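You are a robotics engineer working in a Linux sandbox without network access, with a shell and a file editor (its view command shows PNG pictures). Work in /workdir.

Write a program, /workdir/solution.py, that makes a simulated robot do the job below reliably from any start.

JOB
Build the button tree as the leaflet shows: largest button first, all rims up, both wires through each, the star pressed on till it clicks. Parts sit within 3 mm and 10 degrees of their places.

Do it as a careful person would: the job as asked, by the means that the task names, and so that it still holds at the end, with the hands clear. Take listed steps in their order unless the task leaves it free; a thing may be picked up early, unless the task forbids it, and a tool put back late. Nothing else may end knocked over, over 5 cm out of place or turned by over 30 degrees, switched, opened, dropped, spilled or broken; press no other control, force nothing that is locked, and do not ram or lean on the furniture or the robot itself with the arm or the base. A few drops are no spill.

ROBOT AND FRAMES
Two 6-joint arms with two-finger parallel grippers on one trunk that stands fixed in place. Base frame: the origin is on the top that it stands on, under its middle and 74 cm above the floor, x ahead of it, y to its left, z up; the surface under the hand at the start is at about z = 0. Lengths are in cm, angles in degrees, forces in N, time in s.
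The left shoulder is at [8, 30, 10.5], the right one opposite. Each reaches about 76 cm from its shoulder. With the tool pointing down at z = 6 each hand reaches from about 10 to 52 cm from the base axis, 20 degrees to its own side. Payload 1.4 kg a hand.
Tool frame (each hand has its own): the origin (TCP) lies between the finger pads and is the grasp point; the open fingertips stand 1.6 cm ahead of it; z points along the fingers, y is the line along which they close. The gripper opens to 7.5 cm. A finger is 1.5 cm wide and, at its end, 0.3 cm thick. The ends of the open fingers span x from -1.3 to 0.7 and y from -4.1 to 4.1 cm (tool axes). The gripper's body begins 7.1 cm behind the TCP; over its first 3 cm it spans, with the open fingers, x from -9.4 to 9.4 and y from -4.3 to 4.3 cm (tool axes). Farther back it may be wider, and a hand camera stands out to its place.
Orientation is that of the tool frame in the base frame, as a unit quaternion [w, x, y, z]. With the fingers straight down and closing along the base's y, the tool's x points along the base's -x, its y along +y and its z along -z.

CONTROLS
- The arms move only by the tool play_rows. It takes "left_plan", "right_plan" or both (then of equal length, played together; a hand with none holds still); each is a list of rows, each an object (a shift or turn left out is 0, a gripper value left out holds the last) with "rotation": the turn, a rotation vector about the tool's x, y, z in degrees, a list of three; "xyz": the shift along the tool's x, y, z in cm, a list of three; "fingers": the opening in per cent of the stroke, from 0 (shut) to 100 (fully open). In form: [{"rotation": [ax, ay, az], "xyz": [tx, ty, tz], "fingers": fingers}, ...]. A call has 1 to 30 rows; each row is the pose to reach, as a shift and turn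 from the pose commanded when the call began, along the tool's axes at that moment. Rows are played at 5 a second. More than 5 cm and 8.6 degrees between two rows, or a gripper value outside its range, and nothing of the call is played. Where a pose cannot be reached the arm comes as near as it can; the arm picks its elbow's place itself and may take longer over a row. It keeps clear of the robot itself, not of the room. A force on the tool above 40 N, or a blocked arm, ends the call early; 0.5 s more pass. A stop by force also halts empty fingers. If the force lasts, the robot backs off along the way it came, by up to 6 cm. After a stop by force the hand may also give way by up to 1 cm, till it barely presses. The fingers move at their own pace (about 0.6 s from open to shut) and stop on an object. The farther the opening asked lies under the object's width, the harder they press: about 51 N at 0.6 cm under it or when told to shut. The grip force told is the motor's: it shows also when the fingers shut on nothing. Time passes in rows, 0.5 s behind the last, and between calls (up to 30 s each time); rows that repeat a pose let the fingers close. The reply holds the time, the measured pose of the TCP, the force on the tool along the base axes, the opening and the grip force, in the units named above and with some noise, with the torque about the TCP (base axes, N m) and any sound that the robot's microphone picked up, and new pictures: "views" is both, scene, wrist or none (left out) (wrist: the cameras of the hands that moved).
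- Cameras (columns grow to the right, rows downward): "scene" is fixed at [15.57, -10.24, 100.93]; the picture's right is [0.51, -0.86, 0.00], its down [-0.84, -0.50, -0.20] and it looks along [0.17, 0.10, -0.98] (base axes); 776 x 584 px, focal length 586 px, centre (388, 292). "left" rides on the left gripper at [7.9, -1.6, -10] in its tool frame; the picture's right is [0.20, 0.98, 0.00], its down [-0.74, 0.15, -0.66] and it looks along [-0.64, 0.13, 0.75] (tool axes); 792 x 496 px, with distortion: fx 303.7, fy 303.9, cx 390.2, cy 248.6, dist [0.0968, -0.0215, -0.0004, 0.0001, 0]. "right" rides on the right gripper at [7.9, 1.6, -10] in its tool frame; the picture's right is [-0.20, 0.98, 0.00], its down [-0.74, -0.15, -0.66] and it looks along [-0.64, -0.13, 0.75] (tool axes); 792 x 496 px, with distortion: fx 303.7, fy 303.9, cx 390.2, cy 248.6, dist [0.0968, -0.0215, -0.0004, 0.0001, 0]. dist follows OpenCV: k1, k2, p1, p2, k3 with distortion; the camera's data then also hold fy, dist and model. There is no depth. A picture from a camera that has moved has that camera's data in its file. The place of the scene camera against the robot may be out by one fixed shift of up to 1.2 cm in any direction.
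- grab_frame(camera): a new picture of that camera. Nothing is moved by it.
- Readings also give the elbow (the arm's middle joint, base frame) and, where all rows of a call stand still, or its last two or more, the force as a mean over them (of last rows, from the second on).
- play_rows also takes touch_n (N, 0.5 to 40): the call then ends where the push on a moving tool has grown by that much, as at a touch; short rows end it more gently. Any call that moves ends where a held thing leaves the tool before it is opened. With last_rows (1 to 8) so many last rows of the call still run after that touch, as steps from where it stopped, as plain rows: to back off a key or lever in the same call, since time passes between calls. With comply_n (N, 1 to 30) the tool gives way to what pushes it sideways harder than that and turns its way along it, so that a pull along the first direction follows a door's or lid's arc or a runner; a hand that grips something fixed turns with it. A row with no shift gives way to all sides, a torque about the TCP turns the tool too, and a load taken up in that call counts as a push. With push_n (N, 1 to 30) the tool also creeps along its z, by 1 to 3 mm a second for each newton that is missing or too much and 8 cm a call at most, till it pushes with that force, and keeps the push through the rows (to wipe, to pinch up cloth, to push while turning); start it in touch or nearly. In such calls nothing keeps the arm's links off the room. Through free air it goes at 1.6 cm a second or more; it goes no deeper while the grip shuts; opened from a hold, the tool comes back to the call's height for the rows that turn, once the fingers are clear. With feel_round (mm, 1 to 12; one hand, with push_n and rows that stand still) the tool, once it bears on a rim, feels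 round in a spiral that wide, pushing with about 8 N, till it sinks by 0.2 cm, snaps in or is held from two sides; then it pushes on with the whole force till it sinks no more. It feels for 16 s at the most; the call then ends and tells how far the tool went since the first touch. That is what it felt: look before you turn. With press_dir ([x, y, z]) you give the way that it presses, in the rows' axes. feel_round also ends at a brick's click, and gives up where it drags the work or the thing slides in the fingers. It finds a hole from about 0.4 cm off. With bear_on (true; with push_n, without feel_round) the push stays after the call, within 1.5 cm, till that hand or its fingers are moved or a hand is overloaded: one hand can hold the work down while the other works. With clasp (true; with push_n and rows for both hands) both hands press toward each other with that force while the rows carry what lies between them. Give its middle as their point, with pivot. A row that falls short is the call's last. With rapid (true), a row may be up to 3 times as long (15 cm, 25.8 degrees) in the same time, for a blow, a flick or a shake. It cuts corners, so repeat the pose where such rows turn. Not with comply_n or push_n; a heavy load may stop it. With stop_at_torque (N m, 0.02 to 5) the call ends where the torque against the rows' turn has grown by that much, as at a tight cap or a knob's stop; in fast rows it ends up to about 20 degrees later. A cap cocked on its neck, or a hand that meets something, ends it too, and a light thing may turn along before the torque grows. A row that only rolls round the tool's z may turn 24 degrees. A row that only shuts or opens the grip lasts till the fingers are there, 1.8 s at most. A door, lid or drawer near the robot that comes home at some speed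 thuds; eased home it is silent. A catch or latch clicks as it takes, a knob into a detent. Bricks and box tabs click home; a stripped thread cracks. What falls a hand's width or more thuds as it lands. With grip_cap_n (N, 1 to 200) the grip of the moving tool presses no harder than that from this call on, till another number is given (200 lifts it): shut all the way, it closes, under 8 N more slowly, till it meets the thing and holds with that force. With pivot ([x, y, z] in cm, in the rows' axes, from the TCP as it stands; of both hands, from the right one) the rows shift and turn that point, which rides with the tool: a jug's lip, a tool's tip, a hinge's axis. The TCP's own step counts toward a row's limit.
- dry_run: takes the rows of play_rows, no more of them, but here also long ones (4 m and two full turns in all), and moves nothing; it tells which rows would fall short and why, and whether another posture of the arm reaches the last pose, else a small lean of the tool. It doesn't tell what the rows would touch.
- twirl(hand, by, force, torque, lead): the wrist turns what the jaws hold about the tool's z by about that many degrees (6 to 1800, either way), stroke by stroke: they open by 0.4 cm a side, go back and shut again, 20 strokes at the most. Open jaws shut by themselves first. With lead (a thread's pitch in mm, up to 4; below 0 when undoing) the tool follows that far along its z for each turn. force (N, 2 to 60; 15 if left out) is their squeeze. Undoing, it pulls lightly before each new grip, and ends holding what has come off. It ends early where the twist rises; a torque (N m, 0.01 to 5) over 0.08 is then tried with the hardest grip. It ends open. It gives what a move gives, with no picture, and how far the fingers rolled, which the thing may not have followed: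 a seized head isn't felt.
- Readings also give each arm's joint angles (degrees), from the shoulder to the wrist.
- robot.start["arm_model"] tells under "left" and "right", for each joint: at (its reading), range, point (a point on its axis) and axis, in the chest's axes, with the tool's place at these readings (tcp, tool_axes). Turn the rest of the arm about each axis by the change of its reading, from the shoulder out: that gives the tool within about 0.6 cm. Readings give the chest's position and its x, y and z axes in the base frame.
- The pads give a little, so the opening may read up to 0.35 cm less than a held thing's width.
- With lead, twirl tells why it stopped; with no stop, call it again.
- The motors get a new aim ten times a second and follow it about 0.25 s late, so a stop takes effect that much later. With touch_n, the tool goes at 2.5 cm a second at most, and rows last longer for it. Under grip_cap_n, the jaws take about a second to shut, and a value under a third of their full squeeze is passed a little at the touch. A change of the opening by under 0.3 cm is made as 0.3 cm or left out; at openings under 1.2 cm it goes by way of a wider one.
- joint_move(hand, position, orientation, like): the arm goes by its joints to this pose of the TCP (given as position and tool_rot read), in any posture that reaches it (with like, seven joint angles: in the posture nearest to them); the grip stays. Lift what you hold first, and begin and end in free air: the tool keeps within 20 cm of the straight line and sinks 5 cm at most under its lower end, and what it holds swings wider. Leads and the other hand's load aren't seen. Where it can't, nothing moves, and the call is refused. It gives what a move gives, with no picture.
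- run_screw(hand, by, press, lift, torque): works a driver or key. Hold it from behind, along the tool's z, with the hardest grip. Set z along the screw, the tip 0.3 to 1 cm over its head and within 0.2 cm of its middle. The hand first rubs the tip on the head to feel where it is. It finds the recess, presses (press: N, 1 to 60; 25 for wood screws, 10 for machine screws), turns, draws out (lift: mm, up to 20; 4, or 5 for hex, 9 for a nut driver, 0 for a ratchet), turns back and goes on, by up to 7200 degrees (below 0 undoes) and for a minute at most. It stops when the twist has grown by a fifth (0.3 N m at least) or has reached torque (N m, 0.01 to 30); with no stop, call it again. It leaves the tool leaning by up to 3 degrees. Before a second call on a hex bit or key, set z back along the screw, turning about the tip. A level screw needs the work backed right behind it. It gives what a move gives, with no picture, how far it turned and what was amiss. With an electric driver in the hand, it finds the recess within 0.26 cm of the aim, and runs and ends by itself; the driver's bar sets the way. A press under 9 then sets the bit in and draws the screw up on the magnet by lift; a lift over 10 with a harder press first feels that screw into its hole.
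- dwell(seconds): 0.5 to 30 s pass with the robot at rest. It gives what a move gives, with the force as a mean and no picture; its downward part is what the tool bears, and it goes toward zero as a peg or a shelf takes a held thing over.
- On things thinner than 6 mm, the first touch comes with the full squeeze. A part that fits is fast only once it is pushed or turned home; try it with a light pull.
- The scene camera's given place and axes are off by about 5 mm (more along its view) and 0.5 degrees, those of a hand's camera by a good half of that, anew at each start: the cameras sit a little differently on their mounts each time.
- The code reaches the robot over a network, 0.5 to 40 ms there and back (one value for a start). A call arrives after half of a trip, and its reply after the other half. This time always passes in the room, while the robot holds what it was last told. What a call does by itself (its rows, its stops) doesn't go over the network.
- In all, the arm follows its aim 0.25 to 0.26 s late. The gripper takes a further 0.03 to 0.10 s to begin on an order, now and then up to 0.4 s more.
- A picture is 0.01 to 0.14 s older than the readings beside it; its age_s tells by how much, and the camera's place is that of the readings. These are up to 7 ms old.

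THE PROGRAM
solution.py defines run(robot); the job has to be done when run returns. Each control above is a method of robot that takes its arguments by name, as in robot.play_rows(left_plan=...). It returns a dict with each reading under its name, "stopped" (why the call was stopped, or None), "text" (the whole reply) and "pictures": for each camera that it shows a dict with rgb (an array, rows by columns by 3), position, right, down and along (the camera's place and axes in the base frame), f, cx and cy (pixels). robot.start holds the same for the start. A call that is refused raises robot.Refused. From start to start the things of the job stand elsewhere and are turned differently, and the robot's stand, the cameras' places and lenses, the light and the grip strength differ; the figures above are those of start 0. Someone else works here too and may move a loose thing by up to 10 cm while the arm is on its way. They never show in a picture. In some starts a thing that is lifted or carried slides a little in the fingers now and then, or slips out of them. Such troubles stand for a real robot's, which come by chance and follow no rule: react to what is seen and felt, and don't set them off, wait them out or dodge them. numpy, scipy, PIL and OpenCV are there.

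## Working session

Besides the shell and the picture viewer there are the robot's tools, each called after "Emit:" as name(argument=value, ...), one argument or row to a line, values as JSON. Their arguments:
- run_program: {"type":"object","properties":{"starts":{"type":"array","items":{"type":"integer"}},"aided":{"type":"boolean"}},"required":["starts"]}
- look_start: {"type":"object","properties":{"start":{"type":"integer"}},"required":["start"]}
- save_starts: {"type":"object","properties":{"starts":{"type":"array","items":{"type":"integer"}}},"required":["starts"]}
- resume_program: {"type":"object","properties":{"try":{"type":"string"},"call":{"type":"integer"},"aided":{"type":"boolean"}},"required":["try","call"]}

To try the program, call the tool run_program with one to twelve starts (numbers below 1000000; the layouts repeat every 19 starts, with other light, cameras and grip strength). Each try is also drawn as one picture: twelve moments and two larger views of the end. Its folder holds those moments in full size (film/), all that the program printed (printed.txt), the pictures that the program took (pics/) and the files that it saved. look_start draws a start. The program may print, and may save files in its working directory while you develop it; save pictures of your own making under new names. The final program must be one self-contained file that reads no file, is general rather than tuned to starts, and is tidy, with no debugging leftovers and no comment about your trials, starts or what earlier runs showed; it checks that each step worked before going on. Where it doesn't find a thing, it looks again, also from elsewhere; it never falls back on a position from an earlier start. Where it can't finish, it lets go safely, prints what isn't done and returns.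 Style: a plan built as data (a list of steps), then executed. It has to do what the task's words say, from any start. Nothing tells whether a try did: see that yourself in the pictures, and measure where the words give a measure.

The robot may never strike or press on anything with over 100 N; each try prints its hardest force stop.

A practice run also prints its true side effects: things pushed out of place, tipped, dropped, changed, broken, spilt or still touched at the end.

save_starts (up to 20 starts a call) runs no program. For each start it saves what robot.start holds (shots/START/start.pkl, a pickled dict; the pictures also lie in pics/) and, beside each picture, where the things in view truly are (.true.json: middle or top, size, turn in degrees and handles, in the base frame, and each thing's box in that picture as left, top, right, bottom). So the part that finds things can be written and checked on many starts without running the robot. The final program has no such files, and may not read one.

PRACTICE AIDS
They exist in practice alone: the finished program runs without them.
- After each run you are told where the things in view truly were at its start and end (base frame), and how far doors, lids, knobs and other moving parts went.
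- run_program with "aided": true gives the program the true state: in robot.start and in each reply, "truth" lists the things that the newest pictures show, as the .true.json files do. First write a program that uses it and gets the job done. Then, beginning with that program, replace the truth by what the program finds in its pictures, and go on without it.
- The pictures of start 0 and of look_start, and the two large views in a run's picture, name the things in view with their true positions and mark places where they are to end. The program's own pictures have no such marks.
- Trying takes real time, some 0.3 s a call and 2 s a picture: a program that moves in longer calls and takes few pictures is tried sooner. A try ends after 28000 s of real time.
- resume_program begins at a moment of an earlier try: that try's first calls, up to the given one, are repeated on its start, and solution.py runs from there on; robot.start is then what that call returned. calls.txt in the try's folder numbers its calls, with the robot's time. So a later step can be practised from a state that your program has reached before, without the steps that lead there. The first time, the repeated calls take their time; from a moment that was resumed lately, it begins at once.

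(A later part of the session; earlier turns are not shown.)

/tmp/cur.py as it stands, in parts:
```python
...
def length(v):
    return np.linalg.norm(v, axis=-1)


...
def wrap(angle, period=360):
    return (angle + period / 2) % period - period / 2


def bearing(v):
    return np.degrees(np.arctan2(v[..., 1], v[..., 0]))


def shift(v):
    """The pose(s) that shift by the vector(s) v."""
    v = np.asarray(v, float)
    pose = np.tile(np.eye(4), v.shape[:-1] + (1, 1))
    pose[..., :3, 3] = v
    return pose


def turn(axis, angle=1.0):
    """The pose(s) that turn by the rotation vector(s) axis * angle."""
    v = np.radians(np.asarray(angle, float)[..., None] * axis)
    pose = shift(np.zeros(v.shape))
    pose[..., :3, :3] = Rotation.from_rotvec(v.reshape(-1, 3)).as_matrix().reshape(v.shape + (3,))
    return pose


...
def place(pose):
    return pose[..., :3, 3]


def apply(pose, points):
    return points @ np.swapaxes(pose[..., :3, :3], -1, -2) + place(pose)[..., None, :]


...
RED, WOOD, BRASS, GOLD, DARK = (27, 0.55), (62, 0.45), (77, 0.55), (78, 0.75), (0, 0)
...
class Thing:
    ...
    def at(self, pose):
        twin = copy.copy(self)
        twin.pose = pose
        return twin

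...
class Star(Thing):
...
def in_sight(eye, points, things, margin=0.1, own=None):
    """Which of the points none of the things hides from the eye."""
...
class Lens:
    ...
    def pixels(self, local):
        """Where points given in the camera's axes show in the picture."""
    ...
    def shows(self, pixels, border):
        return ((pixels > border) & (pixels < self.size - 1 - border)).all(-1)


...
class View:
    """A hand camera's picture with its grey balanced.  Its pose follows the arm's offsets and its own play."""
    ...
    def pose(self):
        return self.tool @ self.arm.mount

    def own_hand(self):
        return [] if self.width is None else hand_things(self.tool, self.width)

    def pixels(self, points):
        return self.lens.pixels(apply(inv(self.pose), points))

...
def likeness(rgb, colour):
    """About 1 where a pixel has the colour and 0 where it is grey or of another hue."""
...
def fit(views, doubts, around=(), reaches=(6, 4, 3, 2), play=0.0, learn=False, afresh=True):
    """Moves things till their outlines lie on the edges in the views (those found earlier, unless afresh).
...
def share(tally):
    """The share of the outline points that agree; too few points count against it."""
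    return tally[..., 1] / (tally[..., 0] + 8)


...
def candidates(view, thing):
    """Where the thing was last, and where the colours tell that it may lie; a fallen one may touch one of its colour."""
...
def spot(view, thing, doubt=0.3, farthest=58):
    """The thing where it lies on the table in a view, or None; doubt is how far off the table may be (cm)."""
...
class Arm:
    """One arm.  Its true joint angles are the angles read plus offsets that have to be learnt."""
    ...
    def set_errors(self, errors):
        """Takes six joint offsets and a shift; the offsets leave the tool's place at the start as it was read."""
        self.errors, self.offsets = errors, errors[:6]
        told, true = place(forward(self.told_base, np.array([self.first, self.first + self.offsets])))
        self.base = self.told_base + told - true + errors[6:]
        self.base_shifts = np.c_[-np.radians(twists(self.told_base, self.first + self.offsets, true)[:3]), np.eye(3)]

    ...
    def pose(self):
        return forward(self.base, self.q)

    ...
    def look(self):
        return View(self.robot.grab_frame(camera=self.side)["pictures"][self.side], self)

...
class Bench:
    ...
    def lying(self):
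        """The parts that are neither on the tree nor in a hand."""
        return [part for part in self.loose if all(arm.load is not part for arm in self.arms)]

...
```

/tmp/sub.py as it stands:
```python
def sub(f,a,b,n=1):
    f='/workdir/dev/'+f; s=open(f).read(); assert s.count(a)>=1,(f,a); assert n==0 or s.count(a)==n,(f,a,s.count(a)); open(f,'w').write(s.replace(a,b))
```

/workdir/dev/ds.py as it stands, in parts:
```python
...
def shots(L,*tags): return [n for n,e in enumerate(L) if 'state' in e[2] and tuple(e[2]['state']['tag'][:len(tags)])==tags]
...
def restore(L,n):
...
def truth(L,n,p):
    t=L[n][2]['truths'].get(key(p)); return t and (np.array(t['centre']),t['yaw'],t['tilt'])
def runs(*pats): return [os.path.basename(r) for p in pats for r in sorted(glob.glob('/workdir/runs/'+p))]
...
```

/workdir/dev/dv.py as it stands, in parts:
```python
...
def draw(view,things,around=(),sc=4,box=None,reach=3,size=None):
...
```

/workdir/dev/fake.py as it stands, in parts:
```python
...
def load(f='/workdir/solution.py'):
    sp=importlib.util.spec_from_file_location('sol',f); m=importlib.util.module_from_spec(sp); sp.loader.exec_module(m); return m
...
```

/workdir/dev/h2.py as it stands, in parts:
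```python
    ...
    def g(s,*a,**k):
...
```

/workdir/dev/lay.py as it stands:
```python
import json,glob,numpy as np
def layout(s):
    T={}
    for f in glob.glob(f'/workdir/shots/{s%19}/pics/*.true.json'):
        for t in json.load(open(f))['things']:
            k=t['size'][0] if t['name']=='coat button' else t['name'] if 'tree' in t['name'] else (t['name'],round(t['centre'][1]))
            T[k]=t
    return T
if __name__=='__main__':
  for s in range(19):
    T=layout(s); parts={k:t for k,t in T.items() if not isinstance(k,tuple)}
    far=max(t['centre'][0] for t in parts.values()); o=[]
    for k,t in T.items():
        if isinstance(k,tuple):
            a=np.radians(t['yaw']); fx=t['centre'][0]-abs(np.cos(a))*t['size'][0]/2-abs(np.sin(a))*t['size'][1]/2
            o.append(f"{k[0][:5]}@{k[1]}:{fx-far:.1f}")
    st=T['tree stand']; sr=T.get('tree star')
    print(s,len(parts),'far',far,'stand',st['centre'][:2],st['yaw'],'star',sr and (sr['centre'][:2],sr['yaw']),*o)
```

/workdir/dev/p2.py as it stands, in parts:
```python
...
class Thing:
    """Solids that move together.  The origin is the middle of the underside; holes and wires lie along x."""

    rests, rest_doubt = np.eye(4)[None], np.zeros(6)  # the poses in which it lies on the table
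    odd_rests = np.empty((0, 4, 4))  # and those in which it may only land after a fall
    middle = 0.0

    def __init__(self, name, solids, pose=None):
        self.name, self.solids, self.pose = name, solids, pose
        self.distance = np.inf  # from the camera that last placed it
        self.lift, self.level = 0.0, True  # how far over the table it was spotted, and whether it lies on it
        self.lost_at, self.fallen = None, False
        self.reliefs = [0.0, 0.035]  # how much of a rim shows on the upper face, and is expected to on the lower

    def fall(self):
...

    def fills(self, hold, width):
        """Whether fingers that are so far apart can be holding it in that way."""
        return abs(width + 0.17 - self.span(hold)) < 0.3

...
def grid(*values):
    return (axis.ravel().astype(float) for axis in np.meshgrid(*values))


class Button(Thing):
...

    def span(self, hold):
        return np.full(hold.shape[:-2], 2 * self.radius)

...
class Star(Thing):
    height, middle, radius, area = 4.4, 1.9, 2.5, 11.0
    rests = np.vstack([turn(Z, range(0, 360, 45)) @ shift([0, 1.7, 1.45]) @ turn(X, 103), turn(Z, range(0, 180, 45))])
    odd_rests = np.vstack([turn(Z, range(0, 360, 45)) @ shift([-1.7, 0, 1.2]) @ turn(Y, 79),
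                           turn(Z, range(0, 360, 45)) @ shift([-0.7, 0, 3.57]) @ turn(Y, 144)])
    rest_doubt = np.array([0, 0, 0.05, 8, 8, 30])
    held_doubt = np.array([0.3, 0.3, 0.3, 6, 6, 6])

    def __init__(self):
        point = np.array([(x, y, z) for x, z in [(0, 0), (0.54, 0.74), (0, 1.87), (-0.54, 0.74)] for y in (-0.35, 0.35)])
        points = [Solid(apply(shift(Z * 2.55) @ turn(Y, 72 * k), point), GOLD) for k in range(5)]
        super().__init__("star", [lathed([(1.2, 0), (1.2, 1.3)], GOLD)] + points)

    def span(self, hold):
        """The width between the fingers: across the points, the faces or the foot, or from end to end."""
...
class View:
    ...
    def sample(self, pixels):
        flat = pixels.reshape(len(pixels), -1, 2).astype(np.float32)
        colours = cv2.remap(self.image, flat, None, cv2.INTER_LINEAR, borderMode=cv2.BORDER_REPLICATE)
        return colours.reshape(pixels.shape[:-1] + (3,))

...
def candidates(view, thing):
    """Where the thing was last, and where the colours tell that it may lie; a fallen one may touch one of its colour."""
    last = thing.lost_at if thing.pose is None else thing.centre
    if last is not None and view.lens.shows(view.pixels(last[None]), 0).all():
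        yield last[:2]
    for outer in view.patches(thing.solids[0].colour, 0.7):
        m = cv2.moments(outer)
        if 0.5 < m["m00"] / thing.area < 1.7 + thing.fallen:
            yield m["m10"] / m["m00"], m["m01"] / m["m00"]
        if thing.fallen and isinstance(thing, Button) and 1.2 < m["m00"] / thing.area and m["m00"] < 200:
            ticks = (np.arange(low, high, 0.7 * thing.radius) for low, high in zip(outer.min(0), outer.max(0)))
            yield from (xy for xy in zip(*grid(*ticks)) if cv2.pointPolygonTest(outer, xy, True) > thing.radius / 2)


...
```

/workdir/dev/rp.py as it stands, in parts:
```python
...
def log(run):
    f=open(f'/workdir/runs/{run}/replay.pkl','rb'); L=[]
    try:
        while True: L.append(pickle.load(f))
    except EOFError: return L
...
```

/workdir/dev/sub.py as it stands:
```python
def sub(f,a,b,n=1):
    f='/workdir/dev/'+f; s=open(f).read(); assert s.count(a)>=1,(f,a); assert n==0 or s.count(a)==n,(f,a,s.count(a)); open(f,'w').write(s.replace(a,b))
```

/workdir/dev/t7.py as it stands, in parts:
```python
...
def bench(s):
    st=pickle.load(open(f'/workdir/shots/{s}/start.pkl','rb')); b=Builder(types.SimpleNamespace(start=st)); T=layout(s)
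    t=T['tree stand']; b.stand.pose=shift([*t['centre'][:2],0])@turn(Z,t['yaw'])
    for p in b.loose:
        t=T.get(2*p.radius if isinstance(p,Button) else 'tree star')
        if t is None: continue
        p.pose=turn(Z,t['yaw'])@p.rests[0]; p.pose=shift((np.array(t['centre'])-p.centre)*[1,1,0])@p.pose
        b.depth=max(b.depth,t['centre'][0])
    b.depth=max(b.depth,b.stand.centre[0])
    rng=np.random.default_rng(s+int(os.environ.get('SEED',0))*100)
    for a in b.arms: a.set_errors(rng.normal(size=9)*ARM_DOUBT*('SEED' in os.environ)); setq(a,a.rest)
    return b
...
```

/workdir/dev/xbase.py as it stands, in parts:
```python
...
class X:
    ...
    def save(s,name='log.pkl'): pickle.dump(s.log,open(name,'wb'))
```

View /tmp/a.png

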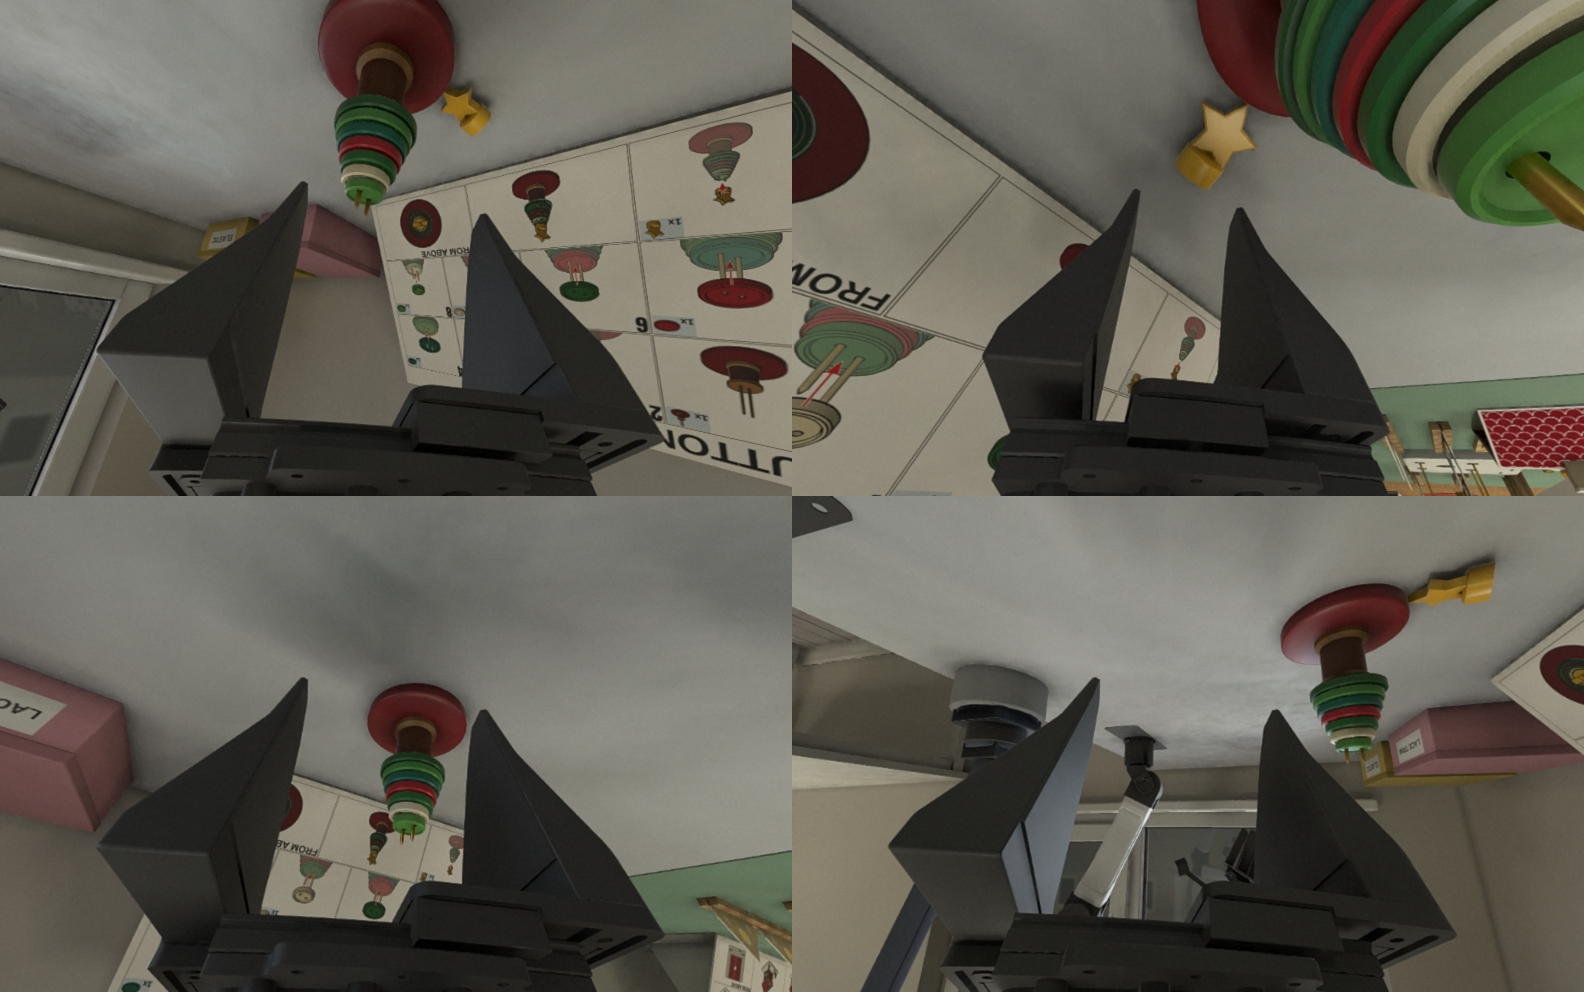

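```bash
cd /workdir/dev; export OMP_NUM_THREADS=1; cat > /tmp/q9.py <<'E'
import sys; sys.path.insert(0,'/workdir/dev')
from ds import *
L=log('023_start115'); n=572
b=restore(L,n); thing=b.loose[-1]; view=b.arms[0].look(); doubt=.3
print(truth(L,n,thing),thing.fallen,thing.lost_at)
doubts = thing.rest_doubt + [3, 3, doubt, 2 * doubt, 2 * doubt, 0] + thing.fallen * np.array([0, 0, 0.4, 10, 10, 0])
middles = [np.array([x, y, 0]) for x, y in candidates(view, thing)]
print(middles)
for rest, middle in product(np.vstack([thing.rests, *[thing.odd_rests] * thing.fallen]), middles):
    twin = thing.at(shift(middle) @ rest)
    twin.distance = length(place(view.pose) - middle)
    reach = 4 + 80 * thing.radius / twin.distance
    s1=share(fit([view], {twin: doubts}, (), [reach] * (1 + (doubt > 1)) + [6, 3]))
    if s1<.25: continue
    score = share(fit([view], {twin: doubts / 2}, (), (3, 2)))[0, 0]
    lean, twin.lift = length(twin.pose[2, :3] - rest[2, :3]), (twin.centre - thing.at(rest).centre)[2]
    print(middle,rest[:3,2],s1,score,lean,twin.lift,twin.centre,twin.pose[:3,2])
E
python3 /tmp/q9.py
```

```text
(array([45.5,  5.5,  0.9]), -65.0, 103) True [46.5   5.31  1.02]
[array([46.5 ,  5.31,  0.  ]), array([31.74, 18.12,  0.  ]), array([46.19,  6.18,  0.  ])]
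[31.74 18.12  0.  ] [ 0.69 -0.69 -0.22] [[0.34]] 0.3149808021699429 0.5333643583693324 -0.8053025742558073 [30.79 19.43  0.22] [ 0.59 -0.46 -0.66]
[46.19  6.18  0.  ] [-0.69 -0.69 -0.22] [[0.32]] 0.3774280401978432 0.40562585655464023 -0.5153113106266163 [46.27  6.11  0.51] [-0.78 -0.61  0.14]
[31.74 18.12  0.  ] [0. 0. 1.] [[0.26]] 0.2539780208650878 0.18094535732191078 -0.10375812897814218 [31.38 18.02  1.8 ] [0.04 0.17 0.98]
[31.74 18.12  0.  ] [0.   0.98 0.19] [[0.31]] 0.2765188978012806 0.16900590211537822 -0.12204040532237559 [31.55 18.01  1.44] [-0.1   0.93  0.35]
[31.74 18.12  0.  ] [-0.69  0.69  0.19] [[0.26]] 0.29322448110226845 0.20121644442826647 0.29280643512337456 [32.32 17.81  1.86] [-0.52  0.84  0.13]
[46.19  6.18  0.  ] [-0.98  0.    0.19] [[0.29]] 0.26842247863384455 0.32798579952448514 -1.6017370678096512 [46.55  7.14 -0.04] [-0.92 -0.19  0.34]
[46.19  6.18  0.  ] [-0.69 -0.69  0.19] [[0.33]] 0.37553892605528216 0.2769367258367366 -1.1552412022600185 [46.39  6.06  0.41] [-0.69 -0.7   0.18]
[31.74 18.12  0.  ] [ 0.69 -0.69  0.19] [[0.45]] 0.4116427941687427 0.11447914112155608 -0.010869426917232694 [31.5  18.07  1.55] [ 0.74 -0.66  0.08]
[46.5   5.31  0.  ] [ 0.42  0.42 -0.81] [[0.4]] 0.5135539197989702 0.09073094715902615 -1.9815705789803895 [47.22  6.89  0.05] [ 0.23  0.46 -0.86]
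[46.19  6.18  0.  ] [ 0.42  0.42 -0.81] [[0.25]] 0.29900015837483396 0.1620802191758216 -1.127195704420691 [46.92  6.29  0.91] [ 0.3   0.34 -0.89]
[46.5   5.31  0.  ] [ 0.    0.59 -0.81] [[0.27]] 0.3149359932183789 0.10576916723077644 -1.4823205946763633 [46.87  6.73  0.55] [ 0.15  0.5  -0.85]
[46.19  6.18  0.  ] [ 0.    0.59 -0.81] [[0.26]] 0.2924343887699928 0.09819766270983811 -1.0562044328849736 [46.65  6.67  0.98] [ 0.1   0.58 -0.81]
[46.5   5.31  0.  ] [-0.42  0.42 -0.81] [[0.35]] 0.37052217373539653 0.2877163090650314 -1.8827544104167246 [46.28  6.54  0.15] [-0.65  0.09 -0.75]
[31.74 18.12  0.  ] [-0.42  0.42 -0.81] [[0.37]] 0.3774464281819777 0.0761932600889358 0.6062284713478654 [32.15 17.9   2.64] [-0.27  0.45 -0.85]
[46.5   5.31  0.  ] [-0.59  0.   -0.81] [[0.6]] 0.606247289652174 0.3223017185417928 -1.741197276159681 [46.29  6.38  0.29] [-0.73 -0.06 -0.68]
[46.19  6.18  0.  ] [-0.59  0.   -0.81] [[0.44]] 0.5997880991607886 0.3505135284715366 -1.7176465797521854 [46.3   6.38  0.32] [-0.75 -0.08 -0.65]
[31.74 18.12  0.  ] [-0.   -0.59 -0.81] [[0.27]] 0.2873393195135492 0.04812403966952831 0.06333550748980876 [31.73 18.2   2.1 ] [ 0.09 -0.55 -0.83]
[46.5   5.31  0.  ] [ 0.42 -0.42 -0.81] [[0.26]] 0.2797489826486845 0.14544686884784952 -0.9831005566388793 [47.16  5.24  1.05] [ 0.47 -0.25 -0.85]
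[31.74 18.12  0.  ] [ 0.42 -0.42 -0.81] [[0.28]] 0.2582513435918454 0.17211543611583627 -0.8086825714848482 [31.64 18.21  1.22] [ 0.31 -0.33 -0.89]
```

```bash
cd /workdir/dev; cat sp2.py; cat rp.py | head -40; ls ../runs | sed 's/_start.*//' | sort | uniq -c | tail -12; du -sh ../runs; df -h /workdir | tail -1
```

```text
from ds import *
import dv,collections
G=spot.__globals__
lenience,G['REACH'],prior=float(sys.argv[1]),float(sys.argv[2]),int(sys.argv[3])
C=collections.Counter(); t0=time.time()
for r in runs('016_*','018_*','017_start8'):
    L=log(r)
    N=shots(L,'view_of')[2:26:3]+shots(L,'take')[:12]
    for n in N:
        later=[k for k in range(n,len(L)) if 'state' in L[k][2] and L[k][2]['state']['stand'] is not None][0]
        b=restore(L,n); b2=restore(L,later)
        for a,a2 in zip(b.arms,b2.arms): a.set_errors(a2.errors); a.mount=a2.mount
        a=[a for a in b.arms if a.side==L[n][1]['camera']][0]; v=a.look(); v.lenience=lenience
        for p in b.lying():
            t=truth(L,n,p)
            if not t: continue
            if not prior: p.pose=p.lost_at=None
            vis=v.lens.shows(v.pixels(t[0][None]),15).all() and in_sight(place(v.pose),t[0][None],v.own_hand(),.3).all()
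            tw=spot(v,p,.3,58); near='near' if length(t[0]-place(v.pose))<22 else 'far'
            if tw and length(tw.centre-t[0])>1.6: C['false',near]+=1; print('false',r,n,p.name,tw.centre,t[0],round(tw.lift,2))
            elif vis: C['hit' if tw else 'miss',near]+=1
print(sys.argv[1:],sorted(C.items()),time.time()-t0)
# offline replay: from rp import *; m,b=replay('014_start0',upto)  (code of that run, or cur=True for the present code)
import pickle,sys,os,types,numpy as np,cv2,glob
np.set_printoptions(precision=2,suppress=True,linewidth=190)
class Stop(BaseException): pass
def log(run):
    f=open(f'/workdir/runs/{run}/replay.pkl','rb'); L=[]
    try:
        while True: L.append(pickle.load(f))
    except EOFError: return L
class Replay:
    replaying=True
    class Refused(Exception): pass
    def __init__(s,run,upto): s.L=log(run); s.start=s.L[0][2]; s.n=0; s.upto=min(upto,len(s.L)-1)
    def next(s,name):
        if s.n>=s.upto: raise Stop
        s.n+=1
        if s.L[s.n][0]!=name: print('diverged at',s.n); raise Stop
        return s.L[s.n][2]
    def __getattr__(s,name): return lambda **k:s.next(name)
def module(f):
    m=types.ModuleType('sol'); sys.modules['sol']=m; exec(compile(open(f).read(),f,'exec'),m.__dict__); return m
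def replay(run,upto=99999,cur=False,patch=None):
    m=module('/workdir/solution.py' if cur else f'/workdir/runs/{run}/solution.py'); d=f'/tmp/rp{os.getpid()}'; os.makedirs(d,exist_ok=True); os.chdir(d)
    keep=[]; i0=m.Builder.__init__
    def init(s,*a): keep.append(s); i0(s,*a)
    m.Builder.__init__=init; m.VIEWS={}; l0=m.Arm.look
    def look(s):
        v=l0(s); m.VIEWS[m.TAP.n]=v; return v
    m.Arm.look=look
    if patch: patch(m)
    try: m.run(Replay(run,upto))
    except Stop: pass
    return m,keep[0]
def draw(m,view,things,around=(),size=600,box=None,reach=3,fresh=True):
    px=np.vstack([view.pixels(m.apply(t.pose,s.corners)) for t in things for s in t.solids])
    if box is None: box=np.r_[px.min(0)-12,px.max(0)+12]
    l,t,r,b=np.clip(np.array(box).astype(int),0,[780,484,792,496]); sc=size/max(r-l,b-t,1)
    im=np.clip(255*(view.image[t:max(b,t+5),l:max(r,l+5)]/200)**.8,0,255).astype(np.uint8); im=cv2.resize(im,None,fx=sc,fy=sc,interpolation=cv2.INTER_CUBIC)
    f=lambda p:tuple(np.round((p-[l,t]+.5)*sc-.5).astype(int).tolist())
    for th in things:
      3 012
      4 013
      6 014
      1 015
      4 016
      4 017
      4 018
     12 019
      2 020
      6 021
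      5 022
     10 023
12G	../runs
/dev/vda        252G   14G   69G  17% /
```

```bash
cd /workdir/dev; export OMP_NUM_THREADS=1; cat > mkstar.py <<'E'
# collects views in which the star lies in sight -> /tmp/starviews.pkl
from ds import *
out=[]
for r in runs('019_*','021_*','022_*','023_*'):
    L=log(r); N=shots(L,'view_of')+shots(L,'hover'); got=[]
    for n in N:
        later=[k for k in range(n,len(L)) if 'state' in L[k][2] and L[k][2]['state']['stand'] is not None]
        if not later: continue
        try: b=restore(L,n); b2=restore(L,later[0])
        except Exception as e: continue
        for a,a2 in zip(b.arms,b2.arms): a.set_errors(a2.errors); a.mount=a2.mount
        a=[a for a in b.arms if a.side==L[n][1]['camera']][0]; v=a.look()
        if not b.loose or b.loose[-1] not in b.lying(): continue
        p=b.loose[-1]; t=[t for t in L[n][2].get('truth') or [] if t['name']=='tree star']
        if not t: continue
        t=truth(L,n,p)
        if t[0][2]>2.5: continue
        vis=v.lens.shows(v.pixels(t[0][None]),25).all() and in_sight(place(v.pose),t[0][None],v.own_hand()+[b2.stand],1.2).all()
        if vis and length(t[0]-place(v.pose))<42: got.append((length(t[0]-place(v.pose)),r,n,L[n][2]['pictures'][a.side],a.side,a.errors,a.mount,a.first,a.width,t))
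    got.sort(key=lambda g:g[0]); got=got[:3]+got[3::3][:3]
    st=dict(L[0][2]); st['pictures']={k:dict(v,rgb=np.zeros((496,792,0),np.uint8)) for k,v in st['pictures'].items()}
    out+=[(st,)+g for g in got]; del L
pickle.dump(out,open('/tmp/starviews.pkl','wb')); print(len(out))
E
cat > sstar.py <<'E'
from dv import *
import collections,multiprocessing as mp
D=pickle.load(open('/tmp/starviews.pkl','rb')); fallen=int(sys.argv[1])
def one(i):
    st,d,r,n,pic,side,errors,mount,first,width,t=D[i]
    a=Arm(types.SimpleNamespace(start=st),side); a.set_errors(errors); a.mount=mount; v=View(pic,a); v.width=width
    p=Star(); p.fallen=bool(fallen); t0=time.process_time(); tw=spot(v,p,.3,58); dt=time.process_time()-t0
    if tw is None: return 'miss',d,r,n,dt,t
    ang=abs(wrap(bearing(tw.pose[:3,2])-t[1]-90,180)); tilt=np.degrees(np.arccos(tw.pose[2,2]))
    ok=length(tw.centre-t[0])<1.8 and (ang<12 or t[2]<10) and abs(tilt-t[2])<15
    return 'hit' if ok and tw.level else 'unlevel' if ok else 'false',d,r,n,dt,t,round(ang),round(tilt),tw.centre,round(tw.lift,2)
R=mp.Pool(2).map(one,range(len(D)))
print(collections.Counter((r[0],'near' if r[1]<22 else 'far') for r in R),'cpu',np.mean([r[4] for r in R]))
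for r in R:
    if r[0]!='hit' and len(sys.argv)>2: print(r[0],round(r[1]),*r[2:4],*r[5:])
E
time python3 mkstar.py; python3 sstar.py 0 v; python3 sstar.py 1 v
```

```text
85
Counter({('hit', 'near'): 41, ('hit', 'far'): 23, ('miss', 'near'): 13, ('miss', 'far'): 8}) cpu 0.26777405709411767
miss 40 019_start10 27 (array([ 16.8, -13.4,   0.9]), -148.0, 103)
miss 17 019_start4 533 (array([24.4,  4.9,  2.2]), 6.0, 0)
miss 18 019_start4 757 (array([24.4,  4.9,  2.2]), 6.0, 0)
miss 18 019_start4 553 (array([24.4,  4.9,  2.2]), 6.0, 0)
miss 18 019_start4 795 (array([24.4,  4.9,  2.2]), 6.0, 0)
miss 19 019_start4 480 (array([24.4,  4.9,  2.2]), 6.0, 0)
miss 19 019_start4 1217 (array([24.4,  4.9,  2.2]), 6.0, 0)
miss 40 019_start6 22 (array([15.7, -2.4,  0.9]), -159.0, 103)
miss 16 022_start68 117 (array([ 15. , -19.4,   0.9]), 53.0, 103)
miss 31 022_start68 52 (array([  3. , -16.1,   0.9]), -178.0, 103)
miss 17 023_start115 572 (array([45.5,  5.5,  0.9]), -65.0, 103)
miss 21 023_start115 106 (array([ 33.2, -14.9,   0.9]), -175.0, 103)
miss 28 023_start121 222 (array([ 28.1, -22.6,   0.9]), -46.0, 103)
miss 26 023_start125 273 (array([  3. , -16.1,   0.9]), -178.0, 103)
miss 13 023_start130 32 (array([ 28.8, -28.1,   0.9]), -162.0, 103)
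miss 28 023_start130 230 (array([ 28.8, -28.1,   0.9]), -162.0, 103)
miss 17 023_start131 473 (array([ 13. , -10.4,   0.9]), 65.0, 103)
miss 17 023_start131 482 (array([ 13. , -10.4,   0.9]), 65.0, 103)
miss 20 023_start131 24 (array([ 13. , -10.4,   0.9]), 65.0, 103)
miss 33 023_start131 18 (array([ 13. , -10.4,   0.9]), 65.0, 103)
miss 24 023_start132 227 (array([ 19.5, -14.3,   0.9]), 171.0, 103)
Counter({('hit', 'near'): 41, ('hit', 'far'): 27, ('miss', 'near'): 12, ('miss', 'far'): 4, ('unlevel', 'near'): 1}) cpu 0.6579857976470587
miss 17 019_start4 533 (array([24.4,  4.9,  2.2]), 6.0, 0)
miss 18 019_start4 757 (array([24.4,  4.9,  2.2]), 6.0, 0)
miss 18 019_start4 553 (array([24.4,  4.9,  2.2]), 6.0, 0)
miss 18 019_start4 795 (array([24.4,  4.9,  2.2]), 6.0, 0)
miss 19 019_start4 480 (array([24.4,  4.9,  2.2]), 6.0, 0)
miss 19 019_start4 1217 (array([24.4,  4.9,  2.2]), 6.0, 0)
miss 40 019_start6 22 (array([15.7, -2.4,  0.9]), -159.0, 103)
miss 18 022_start21 47 (array([ 12.8, -21.5,   0.9]), -13.0, 103)
miss 31 022_start68 52 (array([  3. , -16.1,   0.9]), -178.0, 103)
miss 17 023_start115 572 (array([45.5,  5.5,  0.9]), -65.0, 103)
unlevel 17 023_start126 486 (array([16.3, -8.5,  0.9]), 8.0, 103) 1 109 [16.27 -7.66  0.95] -0.08
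miss 13 023_start130 32 (array([ 28.8, -28.1,   0.9]), -162.0, 103)
miss 28 023_start130 230 (array([ 28.8, -28.1,   0.9]), -162.0, 103)
miss 17 023_start131 473 (array([ 13. , -10.4,   0.9]), 65.0, 103)
miss 17 023_start131 482 (array([ 13. , -10.4,   0.9]), 65.0, 103)
miss 20 023_start131 24 (array([ 13. , -10.4,   0.9]), 65.0, 103)
miss 33 023_start131 18 (array([ 13. , -10.4,   0.9]), 65.0, 103)
real	0m50.676s
user	0m47.869s
sys	0m2.652s
```

```bash
cd /workdir/dev; export OMP_NUM_THREADS=1; cat > vstar.py <<'E'
from dv import *
from PIL import Image
D=pickle.load(open('/tmp/starviews.pkl','rb')); want=[tuple(x.split(':')) for x in sys.argv[1:]]
tiles=[]
for st,d,r,n,pic,side,errors,mount,first,width,t in D:
    if (r.split('start')[1],str(n)) not in want: continue
    a=Arm(types.SimpleNamespace(start=st),side); a.set_errors(errors); a.mount=mount; v=View(pic,a)
    c=v.pixels(t[0][None])[0]; h=int(1200/d); im=cv2.getRectSubPix(np.clip(v.image,0,255).astype(np.float32),(2*h,2*h),tuple(map(float,c)))
    lk=likeness(im,GOLD); im=cv2.resize(im,(200,200)).astype(np.uint8); lk=cv2.resize((255*lk).astype(np.uint8),(200,200))
    cv2.putText(im,f'{r[9:]}:{n}',(2,12),0,.45,(255,0,255)); tiles.append(np.vstack([im,np.dstack([lk]*3)]))
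while len(tiles)%7: tiles.append(tiles[0]*0)
Image.fromarray(np.vstack([np.hstack(tiles[i:i+7]) for i in range(0,len(tiles),7)])).save('/tmp/a.png')
E
python3 vstar.py 4:533 4:757 6:22 21:47 68:52 68:117 115:572 115:106 121:222 130:32 130:230 131:473 131:24 132:227
```

```text
(no output)
```

View /tmp/a.png

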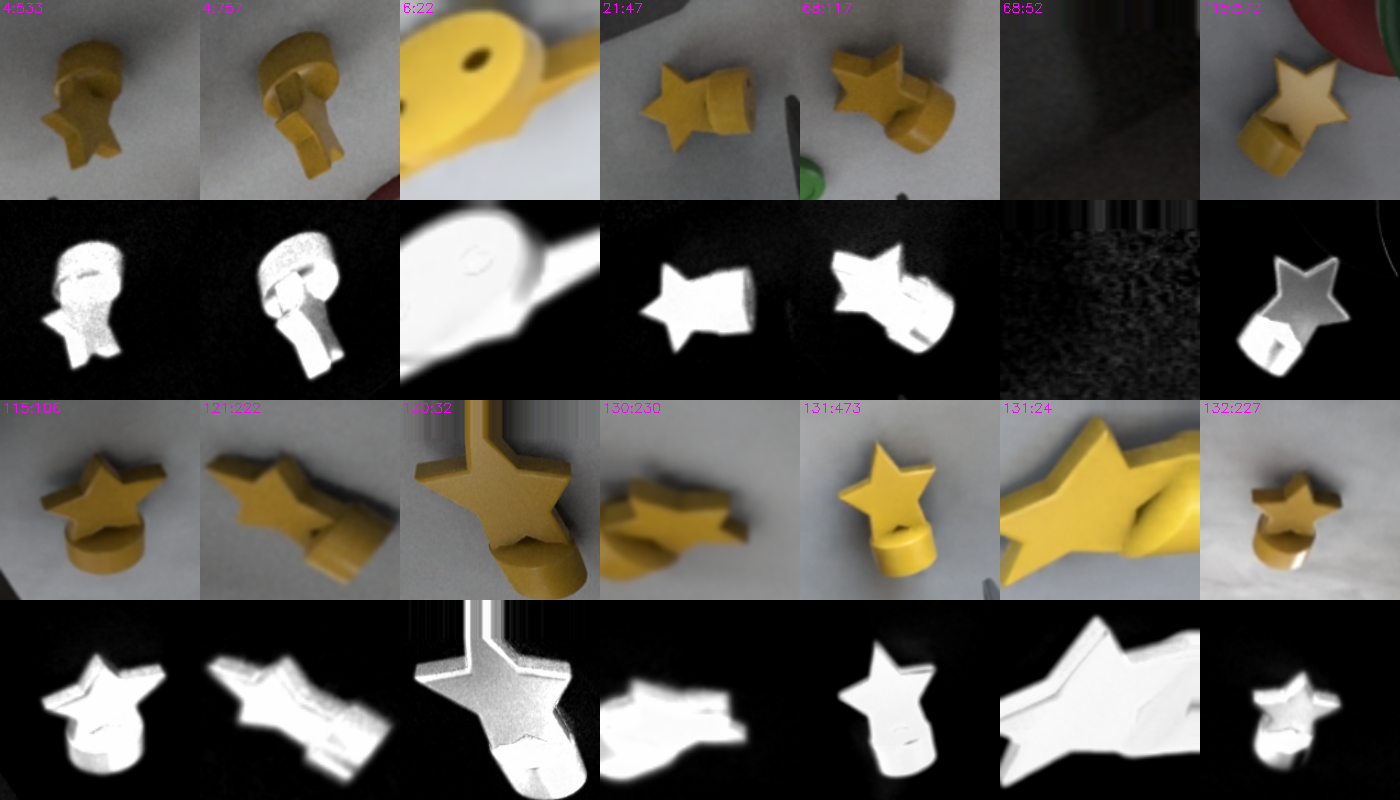

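```bash
cd /workdir/dev; export OMP_NUM_THREADS=1; cp p2.py /tmp/p2_old.py; python3 - <<'E'
from sub import sub
sub('p2.py','''    rests, rest_doubt = np.eye(4)[None], np.zeros(6)  # the poses in which it lies on the table
    odd_rests = np.empty((0, 4, 4))  # and those in which it may only land after a fall
    middle = 0.0
''','''    middle, rest_doubt = 0.0, np.zeros(6)
''')
sub('p2.py','''    def fills(self, hold, width):
        """Whether fingers that''','''    def guesses(self, view, middle):
        """The poses in which it may lie on the table near a place."""
        yield shift(middle)

    def fills(self, hold, width):
        """Whether fingers that''')
sub('p2.py','''    rests = np.vstack([turn(Z, range(0, 360, 45)) @ shift([0, 1.7, 1.45]) @ turn(X, 103), turn(Z, range(0, 180, 45))])
    odd_rests = np.vstack([turn(Z, range(0, 360, 45)) @ shift([-1.7, 0, 1.2]) @ turn(Y, 79),
                           turn(Z, range(0, 360, 45)) @ shift([-0.7, 0, 3.57]) @ turn(Y, 144)])
    rest_doubt = np.array([0, 0, 0.05, 8, 8, 30])
''','''    # It lies on its side or stands; after a fall it may also be on edge or on two points.
    rests = [shift([0, 1.7, 1.45]) @ turn(X, 103), np.eye(4),
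             shift([-1.7, 0, 1.2]) @ turn(Y, 79), shift([-0.7, 0, 3.57]) @ turn(Y, 144)]
    rest_doubt = np.array([0, 0, 0.05, 8, 8, 15])
''')
sub('p2.py','''    def span(self, hold):
        """The width between the fingers: across''','''    def guesses(self, view, middle):
        """For each way to lie, the turns with which most of it falls on its colour."""
        foot, *points = (0.85 * solid.corners + 0.15 * solid.corners.mean(0) for solid in self.solids)
        yaws, (x, y) = np.arange(0, 360, 10), grid(*[np.arange(-1.5, 1.6, 0.375)] * 2)
        for rest in self.rests if self.fallen else self.rests[:2]:
            poses = shift(middle + np.c_[x, y, 0 * x]) @ turn(Z, yaws)[:, None] @ rest
            pixels = view.pixels(apply(poses, np.vstack([foot[::5], *points])))
            cover = np.minimum(likeness(view.sample(pixels), GOLD), 0.5).mean(-1)
            best = cover.max(1)
            peaks = (best >= np.roll(best, 1)) & (best > np.roll(best, -1)) & (best > 0.3)
            yield from (poses[k, cover[k].argmax()] for k in np.argsort(-best * peaks)[:2] if peaks[k])

    def span(self, hold):
        """The width between the fingers: across''')
sub('p2.py','''    for rest, middle in product(np.vstack([thing.rests, *[thing.odd_rests] * thing.fallen]), middles):
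        twin = thing.at(shift(middle) @ rest)
''','''    for rest in (pose for middle in middles for pose in thing.guesses(view, middle)):
        twin = thing.at(rest)
''')
sub('p2.py','''length(place(view.pose) - middle)
        reach''','''length(place(view.pose) - twin.centre)
        reach''')
E
cat dv.py | head -20; sed -i 's/@p.rests\[0\]/@(p.rests[0] if isinstance(p,Star) else np.eye(4))/' t7.py; python3 sstar.py 0 v; python3 sstar.py 1 v
```

```text
# offline helpers: from dv import *
import sys,pickle,time,types
src=''.join(open(f'/workdir/dev/{f}.py').read() for f in ('p1','p2','p3','p4') if __import__('os').path.exists(f'/workdir/dev/{f}.py'))
open('/tmp/cur.py','w').write(src); exec(compile(src,'/tmp/cur.py','exec'))
from lay import layout
np.set_printoptions(precision=2,suppress=True,linewidth=190)
def calset(s,run='011'):
    st,out,T=pickle.load(open(f'/workdir/runs/{run}_start{s}/cal.pkl','rb'))
    b=Bench(types.SimpleNamespace(start=st)); A={a.side:a for a in b.arms}
    V=[View(o['pictures'][side],A[side]) for side,o,rep in out if side in A]
    return b,V,layout(s),T
def draw(view,things,around=(),sc=4,box=None,reach=3,size=None):
    px=np.vstack([view.pixels(apply(t.pose,s.corners)) for t in things for s in t.solids])
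    if box is None: box=np.r_[px.min(0)-12,px.max(0)+12]
    l,t,r,b=np.clip(np.array(box).astype(int),0,[780,484,792,496] if view.arm else 9999)
    if size: sc=size/max(r-l,b-t,1)
    im=np.clip(255*(view.image[t:max(b,t+5),l:max(r,l+5)]/200)**.8,0,255).astype(np.uint8); im=cv2.resize(im,None,fx=sc,fy=sc,interpolation=cv2.INTER_CUBIC)
    f=lambda p:tuple(np.round((p-[l,t]+.5)*sc-.5).astype(int).tolist())
    for th in things:
        for P,M,N,W in edges(view,th,[*things,*around,*view.own_hand()],reach).values():
Counter({('hit', 'near'): 48, ('hit', 'far'): 24, ('miss', 'far'): 7, ('miss', 'near'): 6}) cpu 0.14790724003529407
miss 40 019_start10 27 (array([ 16.8, -13.4,   0.9]), -148.0, 103)
miss 17 019_start4 533 (array([24.4,  4.9,  2.2]), 6.0, 0)
miss 18 019_start4 795 (array([24.4,  4.9,  2.2]), 6.0, 0)
miss 18 021_start3 30 (array([ 22. , -23.5,   0.9]), 34.0, 103)
miss 17 022_start49 81 (array([ 13.9, -21.4,   0.9]), 37.0, 103)
miss 16 022_start68 117 (array([ 15. , -19.4,   0.9]), 53.0, 103)
miss 31 022_start68 52 (array([  3. , -16.1,   0.9]), -178.0, 103)
miss 21 023_start115 106 (array([ 33.2, -14.9,   0.9]), -175.0, 103)
miss 30 023_start115 599 (array([45.5,  5.5,  0.9]), -65.0, 103)
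miss 28 023_start121 222 (array([ 28.1, -22.6,   0.9]), -46.0, 103)
miss 26 023_start125 273 (array([  3. , -16.1,   0.9]), -178.0, 103)
miss 28 023_start130 230 (array([ 28.8, -28.1,   0.9]), -162.0, 103)
miss 24 023_start132 227 (array([ 19.5, -14.3,   0.9]), 171.0, 103)
Counter({('hit', 'near'): 49, ('hit', 'far'): 29, ('miss', 'near'): 4, ('miss', 'far'): 2, ('unlevel', 'near'): 1}) cpu 0.3090803120117648
miss 17 019_start4 533 (array([24.4,  4.9,  2.2]), 6.0, 0)
miss 18 021_start3 30 (array([ 22. , -23.5,   0.9]), 34.0, 103)
miss 17 022_start49 81 (array([ 13.9, -21.4,   0.9]), 37.0, 103)
miss 31 022_start68 52 (array([  3. , -16.1,   0.9]), -178.0, 103)
miss 21 023_start115 106 (array([ 33.2, -14.9,   0.9]), -175.0, 103)
miss 30 023_start115 599 (array([45.5,  5.5,  0.9]), -65.0, 103)
unlevel 17 023_start126 486 (array([16.3, -8.5,  0.9]), 8.0, 103) 1 109 [16.27 -7.66  0.95] -0.08
```

```bash
cd /workdir/dev; export OMP_NUM_THREADS=1; cat > dstar.py <<'E'
from dv import *
from PIL import Image
D=pickle.load(open('/tmp/starviews.pkl','rb')); want=[tuple(x.split(':')) for x in sys.argv[2:]]; tiles=[]
for st,d,r,n,pic,side,errors,mount,first,width,t in D:
    if (r.split('start')[1],str(n)) not in want: continue
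    a=Arm(types.SimpleNamespace(start=st),side); a.set_errors(errors); a.mount=mount; view=View(pic,a); view.width=width
    thing=Star(); thing.fallen=bool(int(sys.argv[1])); doubt=.3; print(r,n,t)
    doubts = thing.rest_doubt + [3, 3, doubt, 2 * doubt, 2 * doubt, 0] + thing.fallen * np.array([0, 0, 0.4, 10, 10, 0])
    middles = [np.array([x, y, 0]) for x, y in candidates(view, thing)]; middles=[m for m in middles if length(m-t[0])<4]; print(' ',middles); best=-1
    for rest in (pose for middle in middles for pose in thing.guesses(view, middle)):
        twin = thing.at(rest); twin.distance = length(place(view.pose) - twin.centre)
        reach = 4 + 80 * thing.radius / twin.distance
        s1=share(fit([view], {twin: doubts}, (), [reach] * (1 + (doubt > 1)) + [6, 3]))[0,0]
        score = share(fit([view], {twin: doubts / 2}, (), (3, 2)))[0, 0]
        lean, twin.lift = length(twin.pose[2, :3] - rest[2, :3]), (twin.centre - thing.at(rest).centre)[2]
        print('   ',rest[:3,2],thing.at(rest).centre,'%.2f %.2f lean %.2f lift %.2f'%(s1,score,lean,twin.lift),twin.centre,twin.pose[:3,2])
        if score>best: best,bt,bg=score,twin,thing.at(rest)
    if best>=0:
      for x in (bg,bt):
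        im=draw(view,[x],size=300); tl=np.zeros((300,300,3),np.uint8); tl[:im.shape[0],:im.shape[1]]=im[:300,:300]; tiles.append(tl)
while len(tiles)%4: tiles.append(tiles[0]*0)
Image.fromarray(np.vstack([np.hstack(tiles[i:i+4]) for i in range(0,len(tiles),4)])).save('/tmp/a.png')
E
python3 dstar.py 0 4:533 3:30 49:81 68:117 115:106 115:599 121:222 132:227
```

```text
019_start4 533 (array([24.4,  4.9,  2.2]), 6.0, 0)
  []
021_start3 30 (array([ 22. , -23.5,   0.9]), 34.0, 103)
  [array([ 21.59, -23.04,   0.  ])]
    [ 0.75 -0.63 -0.22] [ 21.34 -22.39   1.02] 0.35 0.41 lean 0.16 lift -0.33 [ 21.87 -23.21   0.69] [ 0.63 -0.68 -0.38]
    [ 0.33 -0.92 -0.22] [ 20.9  -22.44   1.02] 0.21 0.25 lean 0.11 lift -0.53 [ 20.92 -22.68   0.5 ] [ 0.23 -0.92 -0.32]
    [0. 0. 1.] [ 20.84 -21.92   1.9 ] 0.49 0.48 lean 0.20 lift -0.28 [ 21.12 -22.59   1.62] [-0.13  0.15  0.98]
    [0. 0. 1.] [ 20.84 -21.92   1.9 ] 0.49 0.48 lean 0.20 lift -0.28 [ 21.12 -22.59   1.62] [-0.13  0.15  0.98]
022_start49 81 (array([ 13.9, -21.4,   0.9]), 37.0, 103)
  [array([ 14.06, -21.52,   0.  ])]
    [ 0.75 -0.63 -0.22] [ 13.81 -20.87   1.02] 0.25 0.39 lean 0.42 lift -0.72 [ 14.08 -21.6    0.31] [ 0.53 -0.63 -0.57]
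    [ 0.33 -0.92 -0.22] [ 13.37 -20.91   1.02] 0.20 0.19 lean 0.16 lift -0.37 [ 13.25 -20.96   0.65] [ 0.28 -0.89 -0.37]
    [0. 0. 1.] [ 13.31 -20.77   1.9 ] 0.42 0.44 lean 0.10 lift 0.25 [ 13.46 -20.86   2.15] [-0.07  0.07  0.99]
    [0. 0. 1.] [ 13.31 -20.77   1.9 ] 0.42 0.44 lean 0.10 lift 0.25 [ 13.46 -20.86   2.15] [-0.07  0.07  0.99]
022_start68 117 (array([ 15. , -19.4,   0.9]), 53.0, 103)
  []
023_start115 106 (array([ 33.2, -14.9,   0.9]), -175.0, 103)
  []
023_start115 599 (array([45.5,  5.5,  0.9]), -65.0, 103)
  [array([46.2,  5.7,  0. ])]
    [ 0.   -0.97 -0.22] [46.2   6.67  1.02] 0.37 0.38 lean 0.28 lift -0.29 [46.3   6.35  0.73] [-0.03 -0.92 -0.4 ]
    [ 0.33 -0.92 -0.22] [46.63  6.68  1.02] 0.27 0.32 lean 0.14 lift -0.56 [46.81  5.29  0.47] [ 0.11 -0.93 -0.35]
    [0. 0. 1.] [46.57  7.2   1.9 ] 0.21 0.23 lean 0.07 lift -0.22 [47.01  6.22  1.68] [0.05 0.05 1.  ]
    [0. 0. 1.] [46.57  7.2   1.9 ] 0.21 0.23 lean 0.07 lift -0.22 [47.01  6.22  1.68] [0.05 0.05 1.  ]
023_start121 222 (array([ 28.1, -22.6,   0.9]), -46.0, 103)
  []
023_start132 227 (array([ 19.5, -14.3,   0.9]), 171.0, 103)
  []
```

View /tmp/a.png

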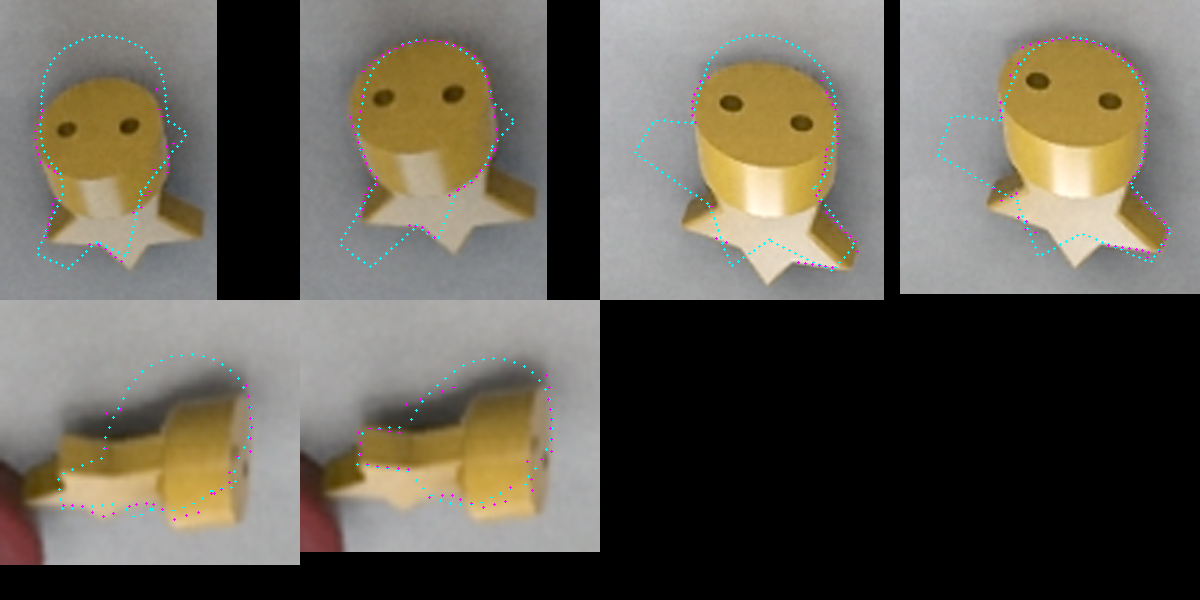

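```bash
cd /workdir/dev; export OMP_NUM_THREADS=1; python3 - <<'E'
from sub import sub
sub('p2.py','''cover = np.minimum(likeness(view.sample(pixels), GOLD), 0.5).mean(-1)''','''cover = np.tanh(likeness(view.sample(pixels), GOLD) / 0.2).mean(-1)''')
sub('p2.py','''(best > 0.3)''','''(best > 0.6)''')
sub('p2.py','''[:2] if peaks[k])''','''[:3] if peaks[k])''')
sub('p2.py','''        if 0.5 < m["m00"] / thing.area < 1.7 + thing.fallen:''','''        if thing.area_range[0] < m["m00"] / thing.area < thing.area_range[1] + thing.fallen:''')
sub('p2.py','''    middle, rest_doubt = 0.0, np.zeros(6)
''','''    middle, rest_doubt = 0.0, np.zeros(6)
    area_range = 0.5, 1.7  # how much of its area a patch of its colour may cover
''')
sub('p2.py','''    height, middle, radius, area = 4.4, 1.9, 2.5, 11.0
''','''    height, middle, radius, area, area_range = 4.4, 1.9, 2.5, 11.0, (0.3, 3)
''')
E
python3 sstar.py 0 v; python3 sstar.py 1 v
```

```text
Counter({('hit', 'near'): 54, ('hit', 'far'): 30, ('miss', 'far'): 1}) cpu 0.22874476770588234
miss 31 022_start68 52 (array([  3. , -16.1,   0.9]), -178.0, 103)
Counter({('hit', 'near'): 53, ('hit', 'far'): 30, ('miss', 'far'): 1, ('unlevel', 'near'): 1}) cpu 0.4175017239411765
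miss 31 022_start68 52 (array([  3. , -16.1,   0.9]), -178.0, 103)
unlevel 17 023_start126 486 (array([16.3, -8.5,  0.9]), 8.0, 103) 1 109 [16.27 -7.66  0.95] -0.08
```

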